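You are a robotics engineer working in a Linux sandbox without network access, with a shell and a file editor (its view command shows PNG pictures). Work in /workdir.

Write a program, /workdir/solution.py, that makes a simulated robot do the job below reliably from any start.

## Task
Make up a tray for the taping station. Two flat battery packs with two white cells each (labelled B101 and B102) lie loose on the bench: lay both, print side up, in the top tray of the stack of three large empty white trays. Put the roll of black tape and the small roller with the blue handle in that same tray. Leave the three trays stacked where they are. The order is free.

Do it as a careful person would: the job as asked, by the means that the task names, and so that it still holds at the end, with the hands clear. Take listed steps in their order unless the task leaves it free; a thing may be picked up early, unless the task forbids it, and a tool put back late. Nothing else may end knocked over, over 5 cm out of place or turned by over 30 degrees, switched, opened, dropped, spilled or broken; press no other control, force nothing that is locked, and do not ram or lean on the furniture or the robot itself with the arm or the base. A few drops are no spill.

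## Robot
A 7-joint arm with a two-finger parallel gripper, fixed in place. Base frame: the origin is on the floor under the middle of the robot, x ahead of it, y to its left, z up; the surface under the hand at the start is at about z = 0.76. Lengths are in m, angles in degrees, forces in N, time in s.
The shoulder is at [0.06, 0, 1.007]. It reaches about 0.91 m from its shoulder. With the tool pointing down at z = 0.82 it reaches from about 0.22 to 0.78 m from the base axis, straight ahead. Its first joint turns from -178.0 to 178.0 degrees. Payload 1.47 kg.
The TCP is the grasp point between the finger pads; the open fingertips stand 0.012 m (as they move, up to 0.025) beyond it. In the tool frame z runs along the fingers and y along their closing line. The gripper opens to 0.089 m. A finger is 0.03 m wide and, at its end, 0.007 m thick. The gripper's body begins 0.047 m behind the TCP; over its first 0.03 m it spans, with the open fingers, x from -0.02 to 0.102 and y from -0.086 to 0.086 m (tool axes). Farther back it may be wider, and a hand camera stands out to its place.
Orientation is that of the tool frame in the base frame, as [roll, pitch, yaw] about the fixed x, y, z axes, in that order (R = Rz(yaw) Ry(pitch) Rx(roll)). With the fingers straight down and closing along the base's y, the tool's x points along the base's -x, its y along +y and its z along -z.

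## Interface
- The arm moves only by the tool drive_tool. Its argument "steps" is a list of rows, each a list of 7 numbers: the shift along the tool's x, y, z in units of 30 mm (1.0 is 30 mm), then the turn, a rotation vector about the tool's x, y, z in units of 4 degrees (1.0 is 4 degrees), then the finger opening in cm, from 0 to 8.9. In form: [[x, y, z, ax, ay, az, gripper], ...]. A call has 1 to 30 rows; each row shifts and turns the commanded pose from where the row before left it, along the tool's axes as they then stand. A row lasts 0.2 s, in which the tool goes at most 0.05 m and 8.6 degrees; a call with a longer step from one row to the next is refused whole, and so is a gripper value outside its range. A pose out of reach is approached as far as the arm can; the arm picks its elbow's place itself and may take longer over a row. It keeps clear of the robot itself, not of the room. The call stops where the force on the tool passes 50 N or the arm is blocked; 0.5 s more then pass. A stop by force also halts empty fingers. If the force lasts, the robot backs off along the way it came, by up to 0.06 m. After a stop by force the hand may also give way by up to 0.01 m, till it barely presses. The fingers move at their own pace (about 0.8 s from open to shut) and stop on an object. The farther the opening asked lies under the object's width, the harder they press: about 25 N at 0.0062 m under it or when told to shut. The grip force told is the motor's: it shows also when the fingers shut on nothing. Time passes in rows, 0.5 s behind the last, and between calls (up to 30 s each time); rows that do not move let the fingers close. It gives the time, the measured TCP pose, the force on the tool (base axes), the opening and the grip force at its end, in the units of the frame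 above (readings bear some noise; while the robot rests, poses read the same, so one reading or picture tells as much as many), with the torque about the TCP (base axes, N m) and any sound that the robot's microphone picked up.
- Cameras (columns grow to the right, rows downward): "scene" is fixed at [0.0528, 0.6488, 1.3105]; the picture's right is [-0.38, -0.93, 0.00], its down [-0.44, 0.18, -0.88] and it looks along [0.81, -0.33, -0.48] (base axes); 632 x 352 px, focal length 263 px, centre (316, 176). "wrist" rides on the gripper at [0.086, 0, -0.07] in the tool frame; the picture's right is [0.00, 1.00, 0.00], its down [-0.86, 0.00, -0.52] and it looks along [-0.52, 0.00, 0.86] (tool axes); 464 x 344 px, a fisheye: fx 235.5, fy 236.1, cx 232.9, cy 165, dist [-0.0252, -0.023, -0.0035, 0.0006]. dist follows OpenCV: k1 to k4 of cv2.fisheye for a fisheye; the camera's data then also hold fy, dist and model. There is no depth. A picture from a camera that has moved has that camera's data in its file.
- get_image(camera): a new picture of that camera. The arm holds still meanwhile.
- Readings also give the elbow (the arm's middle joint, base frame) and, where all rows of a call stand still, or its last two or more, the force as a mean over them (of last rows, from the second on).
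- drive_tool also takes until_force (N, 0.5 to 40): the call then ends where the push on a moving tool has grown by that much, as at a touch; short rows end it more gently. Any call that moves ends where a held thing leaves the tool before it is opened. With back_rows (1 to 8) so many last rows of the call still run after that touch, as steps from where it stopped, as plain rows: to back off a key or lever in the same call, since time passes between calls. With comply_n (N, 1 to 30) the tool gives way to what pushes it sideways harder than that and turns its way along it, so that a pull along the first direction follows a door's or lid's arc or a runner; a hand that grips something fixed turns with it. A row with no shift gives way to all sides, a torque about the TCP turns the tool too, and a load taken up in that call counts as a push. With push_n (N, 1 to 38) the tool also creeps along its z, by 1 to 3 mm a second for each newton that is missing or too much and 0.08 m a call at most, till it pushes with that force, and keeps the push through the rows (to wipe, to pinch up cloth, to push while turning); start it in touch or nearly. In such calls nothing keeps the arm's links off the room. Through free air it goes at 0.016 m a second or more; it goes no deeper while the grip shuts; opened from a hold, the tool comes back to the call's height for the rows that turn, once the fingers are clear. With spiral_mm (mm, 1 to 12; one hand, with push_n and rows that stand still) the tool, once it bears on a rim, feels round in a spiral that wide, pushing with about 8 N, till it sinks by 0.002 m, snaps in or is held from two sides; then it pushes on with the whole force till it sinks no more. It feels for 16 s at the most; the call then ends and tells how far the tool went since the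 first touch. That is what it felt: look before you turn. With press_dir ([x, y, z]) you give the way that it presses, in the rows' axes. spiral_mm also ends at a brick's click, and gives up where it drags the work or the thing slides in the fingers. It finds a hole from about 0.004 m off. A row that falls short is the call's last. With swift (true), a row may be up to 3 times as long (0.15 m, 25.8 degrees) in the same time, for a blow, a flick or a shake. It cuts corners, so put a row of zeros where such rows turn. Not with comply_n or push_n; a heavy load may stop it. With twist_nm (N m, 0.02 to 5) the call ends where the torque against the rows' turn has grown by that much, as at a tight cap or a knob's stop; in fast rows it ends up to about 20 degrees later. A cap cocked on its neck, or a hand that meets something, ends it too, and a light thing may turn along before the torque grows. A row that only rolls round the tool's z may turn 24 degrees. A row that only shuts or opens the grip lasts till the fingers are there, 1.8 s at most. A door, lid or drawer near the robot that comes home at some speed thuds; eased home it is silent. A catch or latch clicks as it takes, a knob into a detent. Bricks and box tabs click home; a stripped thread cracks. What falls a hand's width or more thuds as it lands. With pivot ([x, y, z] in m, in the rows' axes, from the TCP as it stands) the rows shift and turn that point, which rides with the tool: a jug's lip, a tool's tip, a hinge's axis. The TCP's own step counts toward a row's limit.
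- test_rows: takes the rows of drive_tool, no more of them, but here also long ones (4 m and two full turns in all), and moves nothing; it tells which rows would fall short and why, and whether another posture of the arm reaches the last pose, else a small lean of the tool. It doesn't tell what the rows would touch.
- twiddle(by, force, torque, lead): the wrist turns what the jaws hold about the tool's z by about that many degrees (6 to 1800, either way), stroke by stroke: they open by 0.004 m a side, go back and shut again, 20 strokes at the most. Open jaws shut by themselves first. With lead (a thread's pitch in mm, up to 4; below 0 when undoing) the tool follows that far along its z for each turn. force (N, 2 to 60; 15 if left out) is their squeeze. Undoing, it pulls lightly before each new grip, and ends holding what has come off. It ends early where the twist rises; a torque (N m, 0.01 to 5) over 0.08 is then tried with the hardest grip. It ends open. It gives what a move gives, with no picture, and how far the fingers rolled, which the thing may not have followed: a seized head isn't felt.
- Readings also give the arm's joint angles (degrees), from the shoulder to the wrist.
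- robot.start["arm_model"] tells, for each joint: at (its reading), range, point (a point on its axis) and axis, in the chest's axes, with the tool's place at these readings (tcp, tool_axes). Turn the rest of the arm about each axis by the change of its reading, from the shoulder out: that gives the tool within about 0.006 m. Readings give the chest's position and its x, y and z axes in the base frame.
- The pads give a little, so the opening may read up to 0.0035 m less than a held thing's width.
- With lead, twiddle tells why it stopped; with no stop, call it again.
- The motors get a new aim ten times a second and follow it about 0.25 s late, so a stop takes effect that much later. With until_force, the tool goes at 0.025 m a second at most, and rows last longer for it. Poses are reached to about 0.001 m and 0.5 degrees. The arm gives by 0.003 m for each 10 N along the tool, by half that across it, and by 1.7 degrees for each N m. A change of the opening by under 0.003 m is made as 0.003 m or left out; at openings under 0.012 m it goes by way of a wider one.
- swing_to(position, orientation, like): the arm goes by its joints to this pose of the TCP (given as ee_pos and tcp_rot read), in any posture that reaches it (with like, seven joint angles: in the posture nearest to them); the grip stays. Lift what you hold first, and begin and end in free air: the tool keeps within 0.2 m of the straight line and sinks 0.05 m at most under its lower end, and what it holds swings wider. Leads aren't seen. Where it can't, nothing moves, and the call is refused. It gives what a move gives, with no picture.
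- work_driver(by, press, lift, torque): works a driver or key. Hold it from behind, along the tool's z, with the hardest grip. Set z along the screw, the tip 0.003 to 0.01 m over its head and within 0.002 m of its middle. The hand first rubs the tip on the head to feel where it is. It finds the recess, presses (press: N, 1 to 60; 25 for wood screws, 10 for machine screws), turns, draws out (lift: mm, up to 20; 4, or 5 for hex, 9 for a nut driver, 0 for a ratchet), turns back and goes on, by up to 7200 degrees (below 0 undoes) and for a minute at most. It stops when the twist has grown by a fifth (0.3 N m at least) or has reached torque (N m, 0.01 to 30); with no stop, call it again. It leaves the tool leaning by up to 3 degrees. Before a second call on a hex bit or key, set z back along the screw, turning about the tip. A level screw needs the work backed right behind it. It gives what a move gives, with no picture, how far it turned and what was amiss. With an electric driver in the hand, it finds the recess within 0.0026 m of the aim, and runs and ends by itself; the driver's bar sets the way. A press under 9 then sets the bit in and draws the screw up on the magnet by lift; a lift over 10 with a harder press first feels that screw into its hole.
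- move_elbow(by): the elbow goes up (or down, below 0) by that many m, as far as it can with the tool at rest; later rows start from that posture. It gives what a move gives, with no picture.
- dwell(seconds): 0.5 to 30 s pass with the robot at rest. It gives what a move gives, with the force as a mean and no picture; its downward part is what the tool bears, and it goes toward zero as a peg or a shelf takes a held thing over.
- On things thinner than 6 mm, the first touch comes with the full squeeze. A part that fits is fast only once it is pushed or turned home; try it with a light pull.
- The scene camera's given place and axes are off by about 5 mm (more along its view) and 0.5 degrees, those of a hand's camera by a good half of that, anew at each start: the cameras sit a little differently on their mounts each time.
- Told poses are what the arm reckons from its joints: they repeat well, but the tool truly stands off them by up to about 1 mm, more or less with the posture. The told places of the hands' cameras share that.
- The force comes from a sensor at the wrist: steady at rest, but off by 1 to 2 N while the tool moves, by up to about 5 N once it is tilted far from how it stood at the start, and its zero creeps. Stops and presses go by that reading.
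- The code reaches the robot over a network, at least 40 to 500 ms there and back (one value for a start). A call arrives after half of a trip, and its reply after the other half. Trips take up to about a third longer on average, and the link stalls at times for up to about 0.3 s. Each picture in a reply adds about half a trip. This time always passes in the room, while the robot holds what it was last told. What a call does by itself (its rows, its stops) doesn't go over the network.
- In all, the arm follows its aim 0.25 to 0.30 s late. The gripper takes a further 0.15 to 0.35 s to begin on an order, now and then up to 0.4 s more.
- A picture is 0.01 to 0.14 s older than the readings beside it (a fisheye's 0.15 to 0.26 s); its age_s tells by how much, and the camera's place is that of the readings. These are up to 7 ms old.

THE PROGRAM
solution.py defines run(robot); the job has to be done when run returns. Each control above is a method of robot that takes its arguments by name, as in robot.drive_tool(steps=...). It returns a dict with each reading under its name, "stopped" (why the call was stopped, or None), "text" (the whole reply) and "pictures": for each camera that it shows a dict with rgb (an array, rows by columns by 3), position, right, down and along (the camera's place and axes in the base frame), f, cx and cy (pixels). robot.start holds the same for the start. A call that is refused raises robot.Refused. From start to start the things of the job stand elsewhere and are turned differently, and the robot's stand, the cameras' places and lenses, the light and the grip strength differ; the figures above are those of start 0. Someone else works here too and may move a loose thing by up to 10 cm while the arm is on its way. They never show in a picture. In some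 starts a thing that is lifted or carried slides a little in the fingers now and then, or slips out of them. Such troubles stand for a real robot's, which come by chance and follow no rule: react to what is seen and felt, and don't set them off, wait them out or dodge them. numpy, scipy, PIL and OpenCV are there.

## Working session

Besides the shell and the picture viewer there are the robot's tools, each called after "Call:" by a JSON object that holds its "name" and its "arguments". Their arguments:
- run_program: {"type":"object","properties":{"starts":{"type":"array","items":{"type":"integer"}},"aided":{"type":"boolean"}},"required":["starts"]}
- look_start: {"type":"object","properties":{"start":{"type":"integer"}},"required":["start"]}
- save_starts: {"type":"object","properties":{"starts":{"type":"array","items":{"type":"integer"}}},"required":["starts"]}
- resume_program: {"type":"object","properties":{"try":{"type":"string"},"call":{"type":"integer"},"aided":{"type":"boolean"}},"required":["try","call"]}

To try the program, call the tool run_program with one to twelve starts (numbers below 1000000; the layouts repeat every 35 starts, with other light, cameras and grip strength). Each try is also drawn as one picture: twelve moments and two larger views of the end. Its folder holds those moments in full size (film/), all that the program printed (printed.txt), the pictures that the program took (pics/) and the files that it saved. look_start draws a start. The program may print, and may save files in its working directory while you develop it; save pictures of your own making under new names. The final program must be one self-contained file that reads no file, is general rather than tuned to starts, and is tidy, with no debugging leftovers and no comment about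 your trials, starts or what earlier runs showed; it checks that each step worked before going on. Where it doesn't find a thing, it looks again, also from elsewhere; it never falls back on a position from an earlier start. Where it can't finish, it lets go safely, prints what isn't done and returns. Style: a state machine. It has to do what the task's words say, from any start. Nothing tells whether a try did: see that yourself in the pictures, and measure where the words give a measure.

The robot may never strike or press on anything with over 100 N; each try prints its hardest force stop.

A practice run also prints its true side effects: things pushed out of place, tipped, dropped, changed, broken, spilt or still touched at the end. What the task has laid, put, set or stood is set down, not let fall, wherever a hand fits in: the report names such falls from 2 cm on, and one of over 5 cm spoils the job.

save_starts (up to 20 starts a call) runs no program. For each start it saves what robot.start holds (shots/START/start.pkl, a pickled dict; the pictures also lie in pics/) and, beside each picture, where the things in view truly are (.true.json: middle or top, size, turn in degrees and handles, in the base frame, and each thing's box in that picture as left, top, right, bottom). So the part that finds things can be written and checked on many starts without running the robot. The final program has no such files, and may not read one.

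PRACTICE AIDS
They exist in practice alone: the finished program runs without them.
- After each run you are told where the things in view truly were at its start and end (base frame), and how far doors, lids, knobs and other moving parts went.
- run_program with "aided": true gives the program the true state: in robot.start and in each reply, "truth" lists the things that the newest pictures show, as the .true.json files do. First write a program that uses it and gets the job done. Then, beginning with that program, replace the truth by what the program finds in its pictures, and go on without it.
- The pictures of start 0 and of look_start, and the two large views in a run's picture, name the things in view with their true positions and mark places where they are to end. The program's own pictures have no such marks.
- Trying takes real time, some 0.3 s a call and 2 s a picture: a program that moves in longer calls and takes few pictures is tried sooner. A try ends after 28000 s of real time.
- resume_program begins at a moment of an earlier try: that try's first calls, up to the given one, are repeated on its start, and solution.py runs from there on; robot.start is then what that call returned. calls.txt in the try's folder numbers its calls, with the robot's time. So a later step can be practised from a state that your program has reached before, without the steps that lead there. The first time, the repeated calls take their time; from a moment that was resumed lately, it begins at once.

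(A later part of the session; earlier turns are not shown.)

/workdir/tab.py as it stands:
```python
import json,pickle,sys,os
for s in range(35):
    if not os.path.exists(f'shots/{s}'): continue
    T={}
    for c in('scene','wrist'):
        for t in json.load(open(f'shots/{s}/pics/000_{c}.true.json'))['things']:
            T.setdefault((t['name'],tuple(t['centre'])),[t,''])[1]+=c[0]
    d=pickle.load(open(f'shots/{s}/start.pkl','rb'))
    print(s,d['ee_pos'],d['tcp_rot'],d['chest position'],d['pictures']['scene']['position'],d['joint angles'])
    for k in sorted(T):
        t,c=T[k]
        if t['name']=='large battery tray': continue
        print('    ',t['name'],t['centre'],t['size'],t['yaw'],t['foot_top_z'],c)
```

```bash
cd /workdir; sed -i "s/print('    ',t\['name'\].*/print('    ',t['name'],t['centre'],t.get('yaw'),t.get('tilt') or '',c, t if 'size' not in t else '')/" tab.py; python tab.py
```

```text
0 [0.4249, 0.0221, 1.0514] [180.0, 0.0, 180.0] [-0.0001, 0.0, 1.0071] [0.0528 0.6488 1.3105] [79.3, -46.6, -52.3, 122.3, -35.1, 90.5, -142.7]
     insulating tape [0.597, 0.192, 0.769] -17.0  sw 
     large tray [0.665, -0.095, 0.794] -90.0  sw 
     plain battery pack [0.548, 0.344, 0.763] 2.0  sw 
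     plain battery pack [0.581, -0.543, 0.763] -103.0  sw 
     tape roller [0.603, -0.391, 0.769] -12.0  sw 
1 [0.4775, 0.2402, 0.9744] [180.0, 0.1, 179.9] [0.0001, 0.0001, 1.0068] [0.0534 0.4995 1.3112] [20.7, 2.0, 9.3, 113.4, -0.4, 64.6, -149.7]
     insulating tape [0.545, 0.121, 0.769] 127.0  sw 
     laid tape strip [0.702, 0.316, 0.766] -49.0  sw 
     large tray [0.765, -0.095, 0.794] -90.0  sw 
     plain battery pack [0.58, -0.538, 0.763] 54.0  sw 
     plain battery pack [0.638, 0.33, 0.763] -49.0  sw 
     tape roller [0.643, -0.344, 0.769] 164.0  sw 
2 [0.3809, 0.0919, 1.0648] [-180.0, 0.0, -180.0] [-0.0002, 0.0, 1.0071] [ 0.2221 -0.4989  1.3097] [83.8, -47.5, -44.7, 125.2, -31.3, 92.2, -131.3]
     insulating tape [0.671, 0.318, 0.769] -68.0  sw 
     large tray [0.715, -0.045, 0.794] -90.0  sw 
     plain battery pack [0.543, 0.39, 0.763] 81.0  sw 
     plain battery pack [0.589, -0.505, 0.763] -147.0  sw 
     tape roller [0.529, -0.303, 0.769] 118.0  sw 
3 [0.4426, -0.2633, 1.0278] [-180.0, 0.0, -180.0] [-0.0, -0.0003, 1.007] [0.2223 0.4986 1.31  ] [-34.8, -2.8, 0.3, 110.1, 0.0, 72.7, 145.4]
     insulating tape [0.586, 0.196, 0.769] 167.0  sw 
     laid tape strip [0.622, -0.5, 0.766] 11.0  sw 
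     large tray [0.715, -0.045, 0.794] -90.0  sw 
     plain battery pack [0.531, 0.371, 0.763] -170.0  sw 
     plain battery pack [0.579, -0.549, 0.763] 11.0  sw 
     roller wheel [0.632, -0.455, 0.773] None  sw {'name': 'roller wheel', 'centre': [0.632, -0.455, 0.773], 'moves': 'turns', 'axis': [1.0, 0.0, 0.02], 'pivot': [0.632, -0.455, 0.773], 'now': -0.2, 'shut_open': [0.0, 360.0], 'box': [465, 131, 474, 140]}
     tape roller [0.632, -0.39, 0.769] -90.0 1 sw 
     tape strip [0.732, -0.222, 0.761] -89.0  sw 
     tape strip [0.734, -0.292, 0.761] -89.0  sw 
     tape strip [0.75, -0.221, 0.761] -89.0  sw 
     tape strip [0.752, -0.292, 0.761] -89.0  sw 
     tape strip [0.768, -0.221, 0.761] -89.0  sw 
     tape strip [0.77, -0.291, 0.761] -89.0  sw 
     tape strip [0.786, -0.22, 0.761] -89.0  sw 
4 [0.3701, -0.2123, 0.9562] [180.0, 0.0, 179.9] [-0.0, 0.0, 1.007] [0.4022 0.6482 1.3101] [-53.4, -18.2, 17.6, 136.4, 6.2, 61.1, 140.5]
     insulating tape [0.536, 0.127, 0.769] -69.0  sw 
     large tray [0.665, -0.095, 0.794] -90.0  sw 
     plain battery pack [0.478, 0.371, 0.763] -167.0  sw 
     plain battery pack [0.563, -0.599, 0.763] 178.0  sw 
     tape roller [0.628, -0.338, 0.769] -89.0  sw 
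     tape strip [0.682, -0.272, 0.761] -89.0  sw 
     tape strip [0.684, -0.342, 0.761] -89.0  sw 
     tape strip [0.7, -0.271, 0.761] -89.0  sw 
     tape strip [0.702, -0.342, 0.761] -89.0  sw 
     tape strip [0.718, -0.271, 0.761] -89.0  sw 
     tape strip [0.72, -0.341, 0.761] -89.0  sw 
     tape strip [0.736, -0.27, 0.761] -89.0  sw 
     tape strip [0.738, -0.341, 0.761] -89.0  sw 
     tape strip [0.754, -0.27, 0.761] -89.0  sw 
5 [0.4593, -0.058, 0.9841] [-180.0, 0.0, -180.0] [-0.0002, 0.0001, 1.007] [ 0.0516 -0.4981  1.3098] [-96.0, -52.0, 65.7, 124.3, 46.1, 85.5, 133.1]
     insulating tape [0.478, 0.223, 0.769] -86.0  sw 
     large tray [0.665, -0.045, 0.794] -90.0  sw 
     lead of pack b one zero one [0.532, -0.371, 0.762] None  sw {'name': 'lead of pack b one zero one', 'centre': [0.532, -0.371, 0.762], 'moves': 'turns', 'axis': [0.89, 0.45, 0.0], 'pivot': [0.539, -0.384, 0.763], 'now': -0.9, 'shut_open': [0.0, 90.0]}
     plain battery pack [0.494, -0.46, 0.763] 27.0  sw 
     plain battery pack [0.548, 0.378, 0.763] 42.0  sw 
     roller wheel [0.532, -0.302, 0.772] None  sw {'name': 'roller wheel', 'centre': [0.532, -0.302, 0.772], 'moves': 'turns', 'axis': [0.67, 0.74, 0.0], 'pivot': [0.532, -0.302, 0.772], 'now': 0.0, 'shut_open': [0.0, 360.0], 'box': [404, 195, 416, 208]}
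     tape roller [0.484, -0.259, 0.769] -42.0  sw 
     tape strip [0.682, -0.222, 0.761] -89.0  sw 
     tape strip [0.684, -0.292, 0.761] -89.0  sw 
     tape strip [0.7, -0.221, 0.761] -89.0  sw 
     tape strip [0.702, -0.292, 0.761] -89.0  sw 
     tape strip [0.718, -0.221, 0.761] -89.0  sw 
     tape strip [0.736, -0.22, 0.761] -89.0  sw 
     tape strip [0.754, -0.22, 0.761] -89.0  sw 
6 [0.4633, -0.0082, 0.9872] [180.0, 0.0, -179.8] [0.0, 0.0, 1.007] [ 0.051  -0.4977  1.3097] [85.0, 62.5, -115.7, 122.7, 53.2, 94.2, 134.2]
     insulating tape [0.532, 0.241, 0.769] 11.0  sw 
     laid tape strip [0.502, -0.355, 0.766] -170.0  sw 
     laid tape strip [0.544, 0.353, 0.766] -148.0  sw 
     large tray [0.715, -0.045, 0.794] -90.0  sw 
     lead of pack b one zero one [0.484, -0.382, 0.762] None  sw {'name': 'lead of pack b one zero one', 'centre': [0.484, -0.382, 0.762], 'moves': 'turns', 'axis': [-0.98, -0.18, 0.0], 'pivot': [0.482, -0.367, 0.763], 'now': -0.9, 'shut_open': [0.0, 90.0]}
     lead of pack b one zero two [0.537, 0.321, 0.762] None  sw {'name': 'lead of pack b one zero two', 'centre': [0.537, 0.321, 0.762], 'moves': 'turns', 'axis': [-0.85, -0.53, 0.0], 'pivot': [0.529, 0.334, 0.763], 'now': -0.9, 'shut_open': [0.0, 90.0]}
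     plain battery pack [0.546, -0.307, 0.763] -170.0  sw 
     plain battery pack [0.567, 0.414, 0.763] -148.0  sw 
     tape roller [0.666, -0.456, 0.769] 161.0  sw 
     tape strip [0.732, -0.222, 0.761] -89.0  sw 
     tape strip [0.75, -0.221, 0.761] -89.0  sw 
     tape strip [0.768, -0.221, 0.761] -89.0  sw 
     tape strip [0.786, -0.22, 0.761] -89.0  sw 
7 [0.3876, -0.3378, 0.9589] [180.0, 0.0, 179.9] [-0.0001, 0.0001, 1.0069] [0.0528 0.6492 1.4701] [-44.5, 0.7, -1.4, 117.5, 0.0, 61.8, 134.2]
     insulating tape [0.675, 0.143, 0.769] -87.0  sw 
     laid tape strip [0.561, -0.49, 0.766] 61.0  sw 
     large tray [0.715, -0.095, 0.794] -90.0  sw 
     lead of pack b one zero one [0.551, -0.46, 0.762] None  sw {'name': 'lead of pack b one zero one', 'centre': [0.551, -0.46, 0.762], 'moves': 'turns', 'axis': [0.48, 0.87, 0.0], 'pivot': [0.564, -0.467, 0.763], 'now': -0.9, 'shut_open': [0.0, 90.0]}
     plain battery pack [0.527, 0.328, 0.763] 118.0  sw 
     plain battery pack [0.57, -0.555, 0.763] 61.0  sw 
     roller wheel [0.553, -0.28, 0.772] None  sw {'name': 'roller wheel', 'centre': [0.553, -0.28, 0.772], 'moves': 'turns', 'axis': [-0.62, -0.78, 0.0], 'pivot': [0.553, -0.28, 0.772], 'now': -0.0, 'shut_open': [0.0, 360.0]}
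     tape roller [0.604, -0.32, 0.769] 141.0  sw 
     tape strip [0.732, -0.272, 0.761] -89.0  sw 
     tape strip [0.734, -0.342, 0.761] -89.0  sw 
     tape strip [0.75, -0.271, 0.761] -89.0  sw 
     tape strip [0.752, -0.342, 0.761] -89.0  sw 
     tape strip [0.768, -0.271, 0.761] -89.0  sw 
     tape strip [0.77, -0.341, 0.761] -89.0  sw 
     tape strip [0.788, -0.341, 0.761] -89.0  sw 
8 [0.4616, -0.0403, 1.0029] [-180.0, 0.0, -179.9] [-0.0, -0.0001, 1.0072] [ 0.0526 -0.6496  1.3099] [79.8, 61.9, -117.2, 120.6, 52.1, 96.2, 130.0]
     insulating tape [0.647, 0.1, 0.769] 20.0  sw 
     large tray [0.715, -0.095, 0.794] -90.0  sw 
     plain battery pack [0.563, -0.555, 0.763] 91.0  sw 
     plain battery pack [0.611, 0.358, 0.763] 89.0  sw 
     tape roller [0.637, -0.351, 0.769] -113.0  sw 
     tape strip [0.732, -0.272, 0.761] -89.0  sw 
     tape strip [0.75, -0.271, 0.761] -89.0  sw 
9 [0.4853, 0.2223, 0.9793] [180.0, 0.0, -180.0] [0.0, 0.0, 1.0072] [0.2209 0.649  1.4691] [18.0, 1.6, 9.7, 113.1, -0.3, 65.3, -152.2]
     insulating tape [0.302, 0.448, 0.769] 56.0  sw 
     large tray [0.608, 0.403, 0.794] -45.0  sw 
     plain battery pack [0.212, 0.608, 0.763] 68.0  sw 
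     plain battery pack [0.894, -0.036, 0.763] -55.0  sw 
     roller wheel [0.656, 0.146, 0.772] None  sw {'name': 'roller wheel', 'centre': [0.656, 0.146, 0.772], 'moves': 'turns', 'axis': [0.71, -0.7, 0.0], 'pivot': [0.656, 0.146, 0.772], 'now': 0.0, 'shut_open': [0.0, 360.0], 'box': [317, 75, 325, 85]}
     tape roller [0.701, 0.193, 0.769] -134.0  sw 
     tape strip [0.745, 0.291, 0.761] -43.0  sw 
     tape strip [0.757, 0.304, 0.761] -43.0  sw 
     tape strip [0.77, 0.317, 0.761] -43.0  sw 
     tape strip [0.782, 0.33, 0.761] -43.0  sw 
     tape strip [0.795, 0.343, 0.761] -43.0  sw 
     tape strip [0.796, 0.242, 0.761] -43.0  sw 
     tape strip [0.809, 0.255, 0.761] -43.0  sw 
     tape strip [0.821, 0.268, 0.761] -43.0  sw 
10 [0.4169, 0.1511, 1.0031] [180.0, 0.0, 180.0] [-0.0001, 0.0, 1.0071] [0.0533 0.6494 1.3113] [72.0, -24.0, -42.4, 127.9, -16.8, 71.1, -142.2]
     insulating tape [0.582, 0.096, 0.769] -98.0  sw 
     laid tape strip [0.556, 0.377, 0.766] 47.0  sw 
     large tray [0.715, -0.095, 0.794] -90.0  sw 
     lead of pack b one zero two [0.554, 0.409, 0.762] None  sw {'name': 'lead of pack b one zero two', 'centre': [0.554, 0.409, 0.762], 'moves': 'turns', 'axis': [0.68, 0.73, 0.0], 'pivot': [0.565, 0.398, 0.763], 'now': -0.9, 'shut_open': [0.0, 90.0]}
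     plain battery pack [0.536, -0.64, 0.763] 87.0  sw 
     plain battery pack [0.549, 0.312, 0.763] 47.0  sw 
     tape roller [0.623, -0.469, 0.769] 91.0  sw 
11 [0.4581, 0.0613, 0.9929] [-179.9, -0.1, -180.0] [0.0001, -0.0001, 1.0069] [0.0524 0.6478 1.311 ] [91.0, -43.6, -64.3, 124.1, -39.0, 81.0, -138.1]
     carrier pad [0.792, 0.178, 0.771] -90.0  sw 
     insulating tape [0.596, 0.07, 0.769] -19.0  sw 
     laid tape strip [0.472, 0.366, 0.766] 90.0  sw 
     laptop base [0.792, 0.178, 0.788] -90.0  sw 
     large tray [0.665, -0.145, 0.794] -90.0  sw 
     lead of pack b one zero two [0.449, 0.388, 0.762] None  sw {'name': 'lead of pack b one zero two', 'centre': [0.449, 0.388, 0.762], 'moves': 'turns', 'axis': [0.0, 1.0, 0.0], 'pivot': [0.464, 0.388, 0.763], 'now': -0.9, 'shut_open': [0.0, 90.0]}
     plain battery pack [0.495, -0.675, 0.763] -155.0  sw 
     plain battery pack [0.511, 0.314, 0.763] 90.0  sw 
     tape roller [0.565, -0.462, 0.769] 94.0  sw 
12 [0.3959, -0.3586, 1.0412] [180.0, 0.0, 180.0] [-0.0002, 0.0001, 1.0071] [0.0528 0.4997 1.47  ] [-73.7, 2.6, 27.5, 102.1, -1.2, 75.6, 134.0]
     insulating tape [0.594, 0.202, 0.769] 22.0  sw 
     laid tape strip [0.552, -0.546, 0.766] -146.0  sw 
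     large tray [0.665, -0.045, 0.794] -90.0  sw 
     plain battery pack [0.549, 0.392, 0.763] -124.0  sw 
     plain battery pack [0.573, -0.484, 0.763] -146.0  sw 
     roller wheel [0.565, -0.242, 0.772] None  sw {'name': 'roller wheel', 'centre': [0.565, -0.242, 0.772], 'moves': 'turns', 'axis': [-0.99, -0.1, 0.0], 'pivot': [0.565, -0.242, 0.772], 'now': 0.0, 'shut_open': [0.0, 360.0], 'box': [451, 205, 459, 211]}
     tape roller [0.571, -0.307, 0.769] 96.0  sw 
     tape strip [0.682, -0.222, 0.761] -89.0  sw 
     tape strip [0.684, -0.292, 0.761] -89.0  sw 
     tape strip [0.7, -0.221, 0.761] -89.0  sw 
     tape strip [0.702, -0.292, 0.761] -89.0  sw 
     tape strip [0.718, -0.221, 0.761] -89.0  sw 
     tape strip [0.72, -0.291, 0.761] -89.0  sw 
     tape strip [0.738, -0.291, 0.761] -89.0  sw 
13 [0.449, -0.2125, 0.9796] [180.0, 0.0, 179.9] [-0.0, -0.0001, 1.0071] [ 0.0531 -0.4999  1.3106] [-30.4, -5.4, 1.7, 120.8, 0.2, 64.6, 151.3]
     insulating tape [0.473, 0.204, 0.769] 25.0  sw 
     large tray [0.665, -0.045, 0.794] -90.0  sw 
     plain battery pack [0.52, -0.551, 0.763] -77.0  sw 
     plain battery pack [0.583, 0.407, 0.763] -109.0  sw 
     roller wheel [0.653, -0.403, 0.772] None  sw {'name': 'roller wheel', 'centre': [0.653, -0.403, 0.772], 'moves': 'turns', 'axis': [0.95, 0.31, 0.0], 'pivot': [0.653, -0.403, 0.772], 'now': -0.0, 'shut_open': [0.0, 360.0], 'box': [298, 220, 305, 228]}
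     tape roller [0.633, -0.341, 0.769] -72.0  sw 
     tape strip [0.682, -0.222, 0.761] -89.0  sw 
     tape strip [0.684, -0.292, 0.761] -89.0  sw 
     tape strip [0.7, -0.221, 0.761] -89.0  sw 
     tape strip [0.702, -0.292, 0.761] -89.0  sw 
     tape strip [0.718, -0.221, 0.761] -89.0  sw 
     tape strip [0.72, -0.291, 0.761] -89.0  sw 
     tape strip [0.736, -0.22, 0.761] -89.0  sw 
     tape strip [0.738, -0.291, 0.761] -89.0  sw 
14 [0.45, -0.1089, 0.9848] [-180.0, 0.0, -179.9] [-0.0, 0.0001, 1.0071] [0.22   0.4984 1.4691] [-102.6, -50.3, 65.9, 124.1, 44.9, 84.4, 126.8]
     insulating tape [0.379, 0.588, 0.769] -172.0  sw 
     large tray [0.643, 0.439, 0.794] -45.0  sw 
     plain battery pack [0.206, 0.655, 0.763] 65.0  sw 
     plain battery pack [0.874, -0.058, 0.763] 56.0  sw 
     tape roller [0.837, 0.132, 0.769] 130.0  sw 
15 [0.4786, -0.2381, 0.9739] [179.9, 0.1, 179.6] [-0.0001, 0.0002, 1.007] [0.2222 0.4986 1.3098] [-15.6, 2.1, -14.3, 113.4, 0.8, 64.5, 150.2]
     insulating tape [0.659, 0.066, 0.769] -42.0  sw 
     laid tape strip [0.59, -0.506, 0.766] 20.0  sw 
     large tray [0.715, -0.145, 0.794] -90.0  sw 
     lead of pack b one zero one [0.603, -0.477, 0.762] None  sw {'name': 'lead of pack b one zero one', 'centre': [0.603, -0.477, 0.762], 'moves': 'turns', 'axis': [0.94, 0.34, 0.0], 'pivot': [0.608, -0.491, 0.763], 'now': -0.9, 'shut_open': [0.0, 90.0]}
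     plain battery pack [0.554, 0.21, 0.763] -160.0  sw 
     plain battery pack [0.555, -0.561, 0.763] 20.0  sw 
     roller wheel [0.535, -0.432, 0.772] None  sw {'name': 'roller wheel', 'centre': [0.535, -0.432, 0.772], 'moves': 'turns', 'axis': [0.34, -0.94, 0.0], 'pivot': [0.535, -0.432, 0.772], 'now': -0.0, 'shut_open': [0.0, 360.0], 'box': [484, 136, 493, 146]}
     tape roller [0.597, -0.409, 0.769] -160.0  sw 
     tape strip [0.732, -0.322, 0.761] -89.0  sw 
     tape strip [0.734, -0.392, 0.761] -89.0  sw 
     tape strip [0.75, -0.321, 0.761] -89.0  sw 
     tape strip [0.752, -0.392, 0.761] -89.0  sw 
     tape strip [0.768, -0.321, 0.761] -89.0  sw 
     tape strip [0.786, -0.32, 0.761] -89.0  sw 
16 [0.3942, 0.1213, 1.0651] [180.0, 0.1, 179.9] [0.0001, 0.0001, 1.007] [0.0512 0.4974 1.3101] [73.4, -34.0, -39.8, 123.2, -21.2, 84.5, -139.1]
     insulating tape [0.598, 0.119, 0.769] -76.0  sw 
     laid tape strip [0.533, 0.359, 0.766] 68.0  sw 
     large tray [0.665, -0.095, 0.794] -90.0  sw 
     lead of pack b one zero two [0.52, 0.388, 0.762] None  sw {'name': 'lead of pack b one zero two', 'centre': [0.52, 0.388, 0.762], 'moves': 'turns', 'axis': [0.37, 0.93, 0.0], 'pivot': [0.534, 0.382, 0.763], 'now': -0.9, 'shut_open': [0.0, 90.0], 'box': [127, 293, 135, 305]}
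     plain battery pack [0.488, -0.524, 0.763] -103.0  sw 
     plain battery pack [0.55, 0.296, 0.763] 68.0  sw 
     tape roller [0.607, -0.451, 0.769] 90.0  sw 
17 [0.4416, 0.0402, 1.0583] [180.0, 0.0, 179.9] [-0.0001, 0.0, 1.007] [ 0.2223 -0.4989  1.3098] [83.0, -42.2, -54.8, 118.4, -33.3, 89.3, -142.9]
     insulating tape [0.616, 0.201, 0.769] 163.0  sw 
     large tray [0.715, -0.045, 0.794] -90.0  sw 
     plain battery pack [0.525, 0.359, 0.763] 36.0  sw 
     plain battery pack [0.577, -0.63, 0.763] -24.0  sw 
     tape roller [0.571, -0.367, 0.769] -23.0  sw 
18 [0.3912, 0.018, 1.057] [180.0, 0.0, 180.0] [-0.0, -0.0001, 1.0069] [ 0.2191 -0.647   1.3106] [72.4, -49.5, -45.6, 126.7, -33.0, 92.3, -142.6]
     insulating tape [0.272, 0.422, 0.769] -178.0  sw 
     large tray [0.573, 0.368, 0.794] -45.0  sw 
     plain battery pack [0.212, 0.566, 0.763] 45.0  sw 
     plain battery pack [0.797, -0.104, 0.763] 178.0  sw 
     tape roller [0.863, 0.043, 0.769] 146.0  sw 
19 [0.4925, 0.0155, 0.9949] [180.0, 0.2, -180.0] [-0.0001, -0.0001, 1.0069] [0.0515 0.6472 1.4706] [88.4, -37.1, -70.4, 118.9, -35.6, 77.8, -149.1]
     carrier pad [0.842, 0.178, 0.771] -90.0  sw 
     insulating tape [0.664, 0.153, 0.769] 72.0  sw 
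     laid tape strip [0.57, 0.108, 0.766] -90.0  sw 
     laptop base [0.842, 0.178, 0.788] -90.0  sw 
     large tray [0.715, -0.145, 0.794] -90.0  sw 
     lead of pack b one zero two [0.593, 0.086, 0.762] None  sw {'name': 'lead of pack b one zero two', 'centre': [0.593, 0.086, 0.762], 'moves': 'turns', 'axis': [0.0, -1.0, 0.0], 'pivot': [0.578, 0.086, 0.763], 'now': -0.9, 'shut_open': [0.0, 90.0]}
     plain battery pack [0.53, 0.16, 0.763] -90.0  sw 
     plain battery pack [0.548, -0.608, 0.763] 70.0  sw 
     tape roller [0.682, -0.571, 0.769] -99.0  sw 
20 [0.4164, 0.2351, 1.0387] [-180.0, 0.0, 180.0] [-0.0001, -0.0002, 1.0069] [0.2197 0.6473 1.3099] [43.5, -10.3, -9.2, 116.0, -1.7, 74.1, -145.1]
     insulating tape [0.666, 0.06, 0.769] -6.0  sw 
     laid tape strip [0.636, 0.341, 0.766] 11.0  sw 
     large tray [0.715, -0.145, 0.794] -90.0  sw 
     lead of pack b one zero two [0.653, 0.368, 0.762] None  sw {'name': 'lead of pack b one zero two', 'centre': [0.653, 0.368, 0.762], 'moves': 'turns', 'axis': [0.98, 0.18, 0.0], 'pivot': [0.656, 0.353, 0.763], 'now': -0.9, 'shut_open': [0.0, 90.0], 'box': [82, 298, 91, 312]}
     plain battery pack [0.558, -0.646, 0.763] 121.0  sw 
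     plain battery pack [0.592, 0.293, 0.763] 11.0  sw 
     tape roller [0.538, -0.435, 0.769] -153.0  sw 
21 [0.4615, -0.035, 0.9909] [-179.9, 0.0, -180.0] [0.0, -0.0003, 1.007] [ 0.0514 -0.6476  1.31  ] [81.3, 62.0, -116.0, 122.4, 52.7, 94.3, 130.9]
     insulating tape [0.59, 0.089, 0.769] -161.0  sw 
     laid tape strip [0.636, 0.298, 0.766] -66.0  sw 
     large tray [0.715, -0.145, 0.794] -90.0  sw 
     plain battery pack [0.52, -0.65, 0.763] 3.0  sw 
     plain battery pack [0.578, 0.329, 0.763] -66.0  sw 
     roller wheel [0.547, -0.319, 0.772] None  sw {'name': 'roller wheel', 'centre': [0.547, -0.319, 0.772], 'moves': 'turns', 'axis': [-0.25, -0.97, 0.0], 'pivot': [0.547, -0.319, 0.772], 'now': 0.0, 'shut_open': [0.0, 360.0], 'box': [387, 191, 397, 201]}
     tape roller [0.61, -0.335, 0.769] 166.0  sw 
22 [0.3869, 0.1416, 1.0569] [180.0, 0.1, -180.0] [-0.0, -0.0002, 1.007] [ 0.0519 -0.6477  1.3104] [73.9, -32.7, -38.4, 124.6, -19.9, 82.5, -137.1]
     insulating tape [0.686, 0.213, 0.769] 36.0  sw 
     laid tape strip [0.581, 0.369, 0.766] -160.0  sw 
     large tray [0.765, -0.045, 0.794] -90.0  sw 
     plain battery pack [0.616, 0.424, 0.763] -160.0  sw 
     plain battery pack [0.677, -0.478, 0.763] -91.0  sw 
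     tape roller [0.546, -0.358, 0.769] -62.0  sw 
23 [0.4366, -0.2626, 1.0553] [180.0, 0.0, -179.9] [-0.0, 0.0001, 1.007] [0.05   0.6469 1.3105] [-37.2, -4.0, 2.3, 106.9, 0.1, 77.1, 144.9]
     insulating tape [0.661, 0.141, 0.769] -29.0  sw 
     laid tape strip [0.504, -0.527, 0.766] 129.0  sw 
     large tray [0.765, -0.095, 0.794] -90.0  sw 
     lead of pack b one zero one [0.472, -0.525, 0.762] None  sw {'name': 'lead of pack b one zero one', 'centre': [0.472, -0.525, 0.762], 'moves': 'turns', 'axis': [-0.64, 0.77, 0.0], 'pivot': [0.484, -0.515, 0.763], 'now': -0.9, 'shut_open': [0.0, 90.0]}
     plain battery pack [0.568, -0.542, 0.763] 129.0  sw 
     plain battery pack [0.61, 0.353, 0.763] -23.0  sw 
     roller wheel [0.648, -0.285, 0.772] None  sw {'name': 'roller wheel', 'centre': [0.648, -0.285, 0.772], 'moves': 'turns', 'axis': [-0.94, -0.34, 0.0], 'pivot': [0.648, -0.285, 0.772], 'now': -0.0, 'shut_open': [0.0, 360.0]}
     tape roller [0.671, -0.346, 0.769] 110.0  sw 
24 [0.4383, -0.1483, 1.053] [-180.0, 0.0, -180.0] [-0.0002, -0.0001, 1.007] [0.0505 0.6476 1.4698] [-45.9, -15.4, 21.4, 117.5, 5.7, 76.9, 153.5]
     insulating tape [0.541, 0.195, 0.769] -151.0  sw 
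     large tray [0.715, -0.095, 0.794] -90.0  sw 
     plain battery pack [0.598, 0.363, 0.763] -20.0  sw 
     plain battery pack [0.619, -0.437, 0.763] -128.0  sw 
     roller wheel [0.652, -0.295, 0.772] None  sw {'name': 'roller wheel', 'centre': [0.652, -0.295, 0.772], 'moves': 'turns', 'axis': [0.2, 0.98, 0.0], 'pivot': [0.652, -0.295, 0.772], 'now': -0.0, 'shut_open': [0.0, 360.0]}
     tape roller [0.588, -0.282, 0.769] -12.0  sw 
     tape strip [0.732, -0.272, 0.761] -89.0  sw 
     tape strip [0.75, -0.271, 0.761] -89.0  sw 
25 [0.4524, 0.0976, 1.0] [-180.0, 0.0, 179.9] [0.0002, -0.0, 1.0071] [0.0523 0.6495 1.4696] [94.5, -40.9, -63.5, 123.3, -36.5, 80.2, -134.8]
     insulating tape [0.45, 0.343, 0.769] -2.0  sw 
     large tray [0.515, 0.105, 0.794] -90.0  sw 
     plain battery pack [0.383, -0.478, 0.763] 23.0  sw 
     plain battery pack [0.402, 0.545, 0.763] -56.0  sw 
     tape roller [0.458, -0.302, 0.769] 59.0  sw 
     tape sheet [0.605, -0.105, 0.76] -89.0  sw 
     tape strip [0.532, -0.072, 0.761] -89.0  sw 
     tape strip [0.534, -0.142, 0.761] -89.0  sw 
     tape strip [0.55, -0.071, 0.761] -89.0  sw 
     tape strip [0.568, -0.071, 0.761] -89.0  sw 
     tape strip [0.586, -0.07, 0.761] -89.0  sw 
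     tape strip [0.604, -0.07, 0.761] -89.0  sw 
     tape strip [0.622, -0.069, 0.761] -89.0  sw 
     tape strip [0.64, -0.069, 0.761] -89.0  sw 
26 [0.4247, -0.0155, 1.0354] [180.0, 0.0, 179.9] [-0.0, -0.0001, 1.007] [0.2197 0.6489 1.4689] [75.7, -50.0, -54.0, 124.5, -38.3, 90.4, -146.0]
     insulating tape [0.528, 0.189, 0.769] 28.0  sw 
     laid tape strip [0.516, 0.256, 0.766] 179.0  sw 
     large tray [0.715, -0.095, 0.794] -90.0  sw 
     lead of pack b one zero two [0.494, 0.233, 0.762] None  sw {'name': 'lead of pack b one zero two', 'centre': [0.494, 0.233, 0.762], 'moves': 'turns', 'axis': [-1.0, 0.02, 0.0], 'pivot': [0.494, 0.249, 0.763], 'now': -0.9, 'shut_open': [0.0, 90.0]}
     plain battery pack [0.528, -0.408, 0.763] 127.0  sw 
     plain battery pack [0.569, 0.295, 0.763] 179.0  sw 
     tape roller [0.689, -0.339, 0.769] -100.0  sw 
27 [0.4486, 0.0438, 0.9966] [180.0, 0.1, 179.9] [0.0002, 0.0, 1.007] [0.0525 0.4994 1.3099] [85.7, -44.4, -61.4, 126.0, -38.5, 81.5, -140.2]
     insulating tape [0.494, 0.134, 0.769] -114.0  sw 
     laid tape strip [0.518, 0.363, 0.766] 129.0  sw 
     large tray [0.715, -0.095, 0.794] -90.0  sw 
     lead of pack b one zero two [0.486, 0.366, 0.762] None  sw {'name': 'lead of pack b one zero two', 'centre': [0.486, 0.366, 0.762], 'moves': 'turns', 'axis': [-0.63, 0.78, 0.0], 'pivot': [0.498, 0.375, 0.763], 'now': -0.9, 'shut_open': [0.0, 90.0]}
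     plain battery pack [0.581, 0.348, 0.763] 129.0  sw 
     plain battery pack [0.628, -0.535, 0.763] -82.0  sw 
     roller wheel [0.628, -0.262, 0.772] None  sw {'name': 'roller wheel', 'centre': [0.628, -0.262, 0.772], 'moves': 'turns', 'axis': [-1.0, -0.02, 0.0], 'pivot': [0.628, -0.262, 0.772], 'now': -0.0, 'shut_open': [0.0, 360.0]}
     tape roller [0.629, -0.327, 0.769] 91.0  sw 
28 [0.4615, 0.0332, 0.9717] [180.0, 0.0, 180.0] [-0.0001, -0.0002, 1.0071] [0.0526 0.4988 1.3101] [86.9, -43.6, -66.4, 126.8, -40.3, 77.7, -141.8]
     insulating tape [0.642, 0.28, 0.769] 147.0  sw 
     laid tape strip [0.57, 0.208, 0.766] -90.0  sw 
     large tray [0.715, -0.045, 0.794] -90.0  sw 
     lead of pack b one zero two [0.593, 0.186, 0.762] None  sw {'name': 'lead of pack b one zero two', 'centre': [0.593, 0.186, 0.762], 'moves': 'turns', 'axis': [0.0, -1.0, 0.0], 'pivot': [0.578, 0.186, 0.763], 'now': -0.9, 'shut_open': [0.0, 90.0]}
     plain battery pack [0.53, 0.26, 0.763] -90.0  sw 
     plain battery pack [0.566, -0.442, 0.763] -88.0  sw 
     tape roller [0.695, -0.411, 0.769] -71.0  sw 
     tape strip [0.732, -0.222, 0.761] -89.0  sw 
29 [0.5245, 0.0078, 1.039] [-179.9, 0.0, -180.0] [0.0002, 0.0001, 1.0071] [0.3991 0.6484 1.4692] [94.6, -29.9, -76.8, 106.7, -29.5, 82.0, -155.7]
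     insulating tape [0.128, 0.397, 0.769] -65.0  sw 
     laid tape strip [0.542, 0.157, 0.766] 51.0  sw 
     large tray [0.431, 0.368, 0.794] -45.0  sw 
     lead of pack b one zero one [0.538, 0.189, 0.762] None  sw {'name': 'lead of pack b one zero one', 'centre': [0.538, 0.189, 0.762], 'moves': 'turns', 'axis': [0.63, 0.78, 0.0], 'pivot': [0.55, 0.18, 0.763], 'now': -0.9, 'shut_open': [0.0, 90.0]}
     plain battery pack [0.049, 0.627, 0.763] 143.0  sw 
     plain battery pack [0.54, 0.092, 0.763] 51.0  sw 
     roller wheel [0.684, 0.08, 0.772] None  sw {'name': 'roller wheel', 'centre': [0.684, 0.08, 0.772], 'moves': 'turns', 'axis': [-0.54, -0.84, 0.0], 'pivot': [0.684, 0.08, 0.772], 'now': -0.0, 'shut_open': [0.0, 360.0], 'box': [134, 190, 147, 201]}
     tape roller [0.739, 0.045, 0.769] 147.0  sw 
     tape strip [0.568, 0.255, 0.761] -43.0  sw 
     tape strip [0.581, 0.268, 0.761] -43.0  sw 
     tape strip [0.593, 0.281, 0.761] -43.0  sw 
     tape strip [0.619, 0.207, 0.761] -43.0  sw 
     tape strip [0.632, 0.22, 0.761] -43.0  sw 
     tape strip [0.644, 0.233, 0.761] -43.0  sw 
     tape strip [0.657, 0.246, 0.761] -43.0  sw 
     tape strip [0.669, 0.259, 0.761] -43.0  sw 
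30 [0.4801, 0.0566, 0.958] [180.0, 0.0, -180.0] [0.0, -0.0, 1.0072] [0.0522 0.4997 1.4695] [95.5, -42.9, -72.5, 124.2, -42.0, 75.9, -138.9]
     insulating tape [0.644, 0.239, 0.769] 82.0  sw 
     laid tape strip [0.45, 0.272, 0.766] 102.0  sw 
     large tray [0.715, -0.045, 0.794] -90.0  sw 
     lead of pack b one zero two [0.422, 0.288, 0.762] None  sw {'name': 'lead of pack b one zero two', 'centre': [0.422, 0.288, 0.762], 'moves': 'turns', 'axis': [-0.21, 0.98, 0.0], 'pivot': [0.437, 0.291, 0.763], 'now': -0.9, 'shut_open': [0.0, 90.0]}
     plain battery pack [0.499, 0.229, 0.763] 102.0  sw 
     plain battery pack [0.57, -0.388, 0.763] -85.0  sw 
     tape roller [0.656, -0.417, 0.769] 89.0  sw 
     tape strip [0.732, -0.222, 0.761] -89.0  sw 
     tape strip [0.75, -0.221, 0.761] -89.0  sw 
     tape strip [0.768, -0.221, 0.761] -89.0  sw 
31 [0.4432, -0.2975, 1.02] [180.0, -0.1, 180.0] [-0.0001, 0.0, 1.0071] [0.2212 0.4978 1.3098] [-36.1, 1.4, -1.8, 106.6, 0.0, 72.1, 142.2]
     insulating tape [0.673, 0.156, 0.769] 144.0  sw 
     laid tape strip [0.54, -0.603, 0.766] 160.0  sw 
     large tray [0.765, -0.095, 0.794] -90.0  sw 
     lead of pack b one zero one [0.512, -0.617, 0.762] None  sw {'name': 'lead of pack b one zero one', 'centre': [0.512, -0.617, 0.762], 'moves': 'turns', 'axis': [-0.94, 0.35, 0.0], 'pivot': [0.517, -0.603, 0.763], 'now': -0.9, 'shut_open': [0.0, 90.0]}
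     plain battery pack [0.603, -0.584, 0.763] 160.0  sw 
     plain battery pack [0.621, 0.356, 0.763] -33.0  sw 
     roller wheel [0.648, -0.466, 0.772] None  sw {'name': 'roller wheel', 'centre': [0.648, -0.466, 0.772], 'moves': 'turns', 'axis': [0.56, 0.83, 0.0], 'pivot': [0.648, -0.466, 0.772], 'now': -0.0, 'shut_open': [0.0, 360.0]}
     tape roller [0.594, -0.429, 0.769] -34.0  sw 
     tape strip [0.782, -0.272, 0.761] -89.0  sw 
     tape strip [0.784, -0.342, 0.761] -89.0  sw 
     tape strip [0.8, -0.271, 0.761] -89.0  sw 
     tape strip [0.802, -0.342, 0.761] -89.0  sw 
32 [0.2795, -0.3823, 0.9944] [-180.0, 0.0, -180.0] [0.0001, 0.0001, 1.0071] [ 0.3995 -0.6487  1.309 ] [-58.1, -6.4, -1.9, 119.5, -0.2, 66.9, 120.0]
     insulating tape [0.555, 0.149, 0.769] 124.0  sw 
     laid tape strip [0.565, -0.629, 0.766] -172.0  sw 
     large tray [0.715, -0.095, 0.794] -90.0  sw 
     lead of pack b one zero one [0.546, -0.655, 0.762] None  sw {'name': 'lead of pack b one zero one', 'centre': [0.546, -0.655, 0.762], 'moves': 'turns', 'axis': [-0.99, -0.14, 0.0], 'pivot': [0.544, -0.64, 0.763], 'now': -0.9, 'shut_open': [0.0, 90.0], 'box': [372, 295, 377, 308]}
     plain battery pack [0.56, 0.363, 0.763] 153.0  sw 
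     plain battery pack [0.611, -0.582, 0.763] -172.0  sw 
     roller wheel [0.485, -0.426, 0.772] None  sw {'name': 'roller wheel', 'centre': [0.485, -0.426, 0.772], 'moves': 'turns', 'axis': [0.77, -0.63, 0.0], 'pivot': [0.485, -0.426, 0.772], 'now': -0.0, 'shut_open': [0.0, 360.0], 'box': [370, 194, 383, 206]}
     tape roller [0.526, -0.375, 0.769] -129.0  sw 
33 [0.1776, 0.4152, 1.0613] [-180.0, 0.0, -179.9] [0.0, 0.0, 1.0071] [ 0.4006 -0.6466  1.3113] [73.4, -9.3, 0.7, 111.5, 0.1, 77.8, -106.0]
     insulating tape [0.07, 0.73, 0.769] -5.0  sw 
     laid tape strip [0.1, 0.589, 0.766] -31.0  sw 
     large tray [0.431, 0.439, 0.794] -45.0  sw 
     lead of pack b one zero two [0.131, 0.597, 0.762] None  sw {'name': 'lead of pack b one zero two', 'centre': [0.131, 0.597, 0.762], 'moves': 'turns', 'axis': [0.86, -0.51, 0.0], 'pivot': [0.123, 0.584, 0.763], 'now': -0.9, 'shut_open': [0.0, 90.0]}
     plain battery pack [0.035, 0.581, 0.763] -31.0  sw 
     plain battery pack [0.72, -0.01, 0.763] -48.0  sw 
     tape roller [0.612, 0.233, 0.769] -45.0  sw 
34 [0.4615, 0.0365, 0.9569] [180.0, 0.0, 179.9] [-0.0001, 0.0, 1.0071] [ 0.2195 -0.6491  1.4688] [86.0, -40.9, -67.7, 128.7, -39.1, 73.8, -142.7]
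     insulating tape [0.528, 0.17, 0.769] -71.0  sw 
     laid tape strip [0.692, 0.341, 0.766] -39.0  sw 
     large tray [0.765, -0.095, 0.794] -90.0  sw 
     plain battery pack [0.586, -0.531, 0.763] 52.0  sw 
     plain battery pack [0.627, 0.343, 0.763] -39.0  sw 
     tape roller [0.675, -0.286, 0.769] -9.0  sw 
```

```bash
cd /workdir; cat > mont.py <<'E'
import pickle,sys,cv2,numpy as np
ss=[int(a) for a in sys.argv[2:]]
rows=[]
for s in ss:
    d=pickle.load(open(f'shots/{s}/start.pkl','rb'))
    a=d['pictures']['scene']['rgb'];b=d['pictures']['wrist']['rgb']
    b=np.pad(b,((0,8),(0,0),(0,0)))
    rows.append(np.hstack([a,b]))
im=np.vstack(rows)[:,:,::-1]
cv2.imwrite(sys.argv[1],cv2.resize(im,None,fx=1.7,fy=1.7,interpolation=cv2.INTER_CUBIC))
E
mkdir -p v; python mont.py v/a.png 0 1; python mont.py v/b.png 9 29; python mont.py v/c.png 28 32
```

```text
(no output)
```

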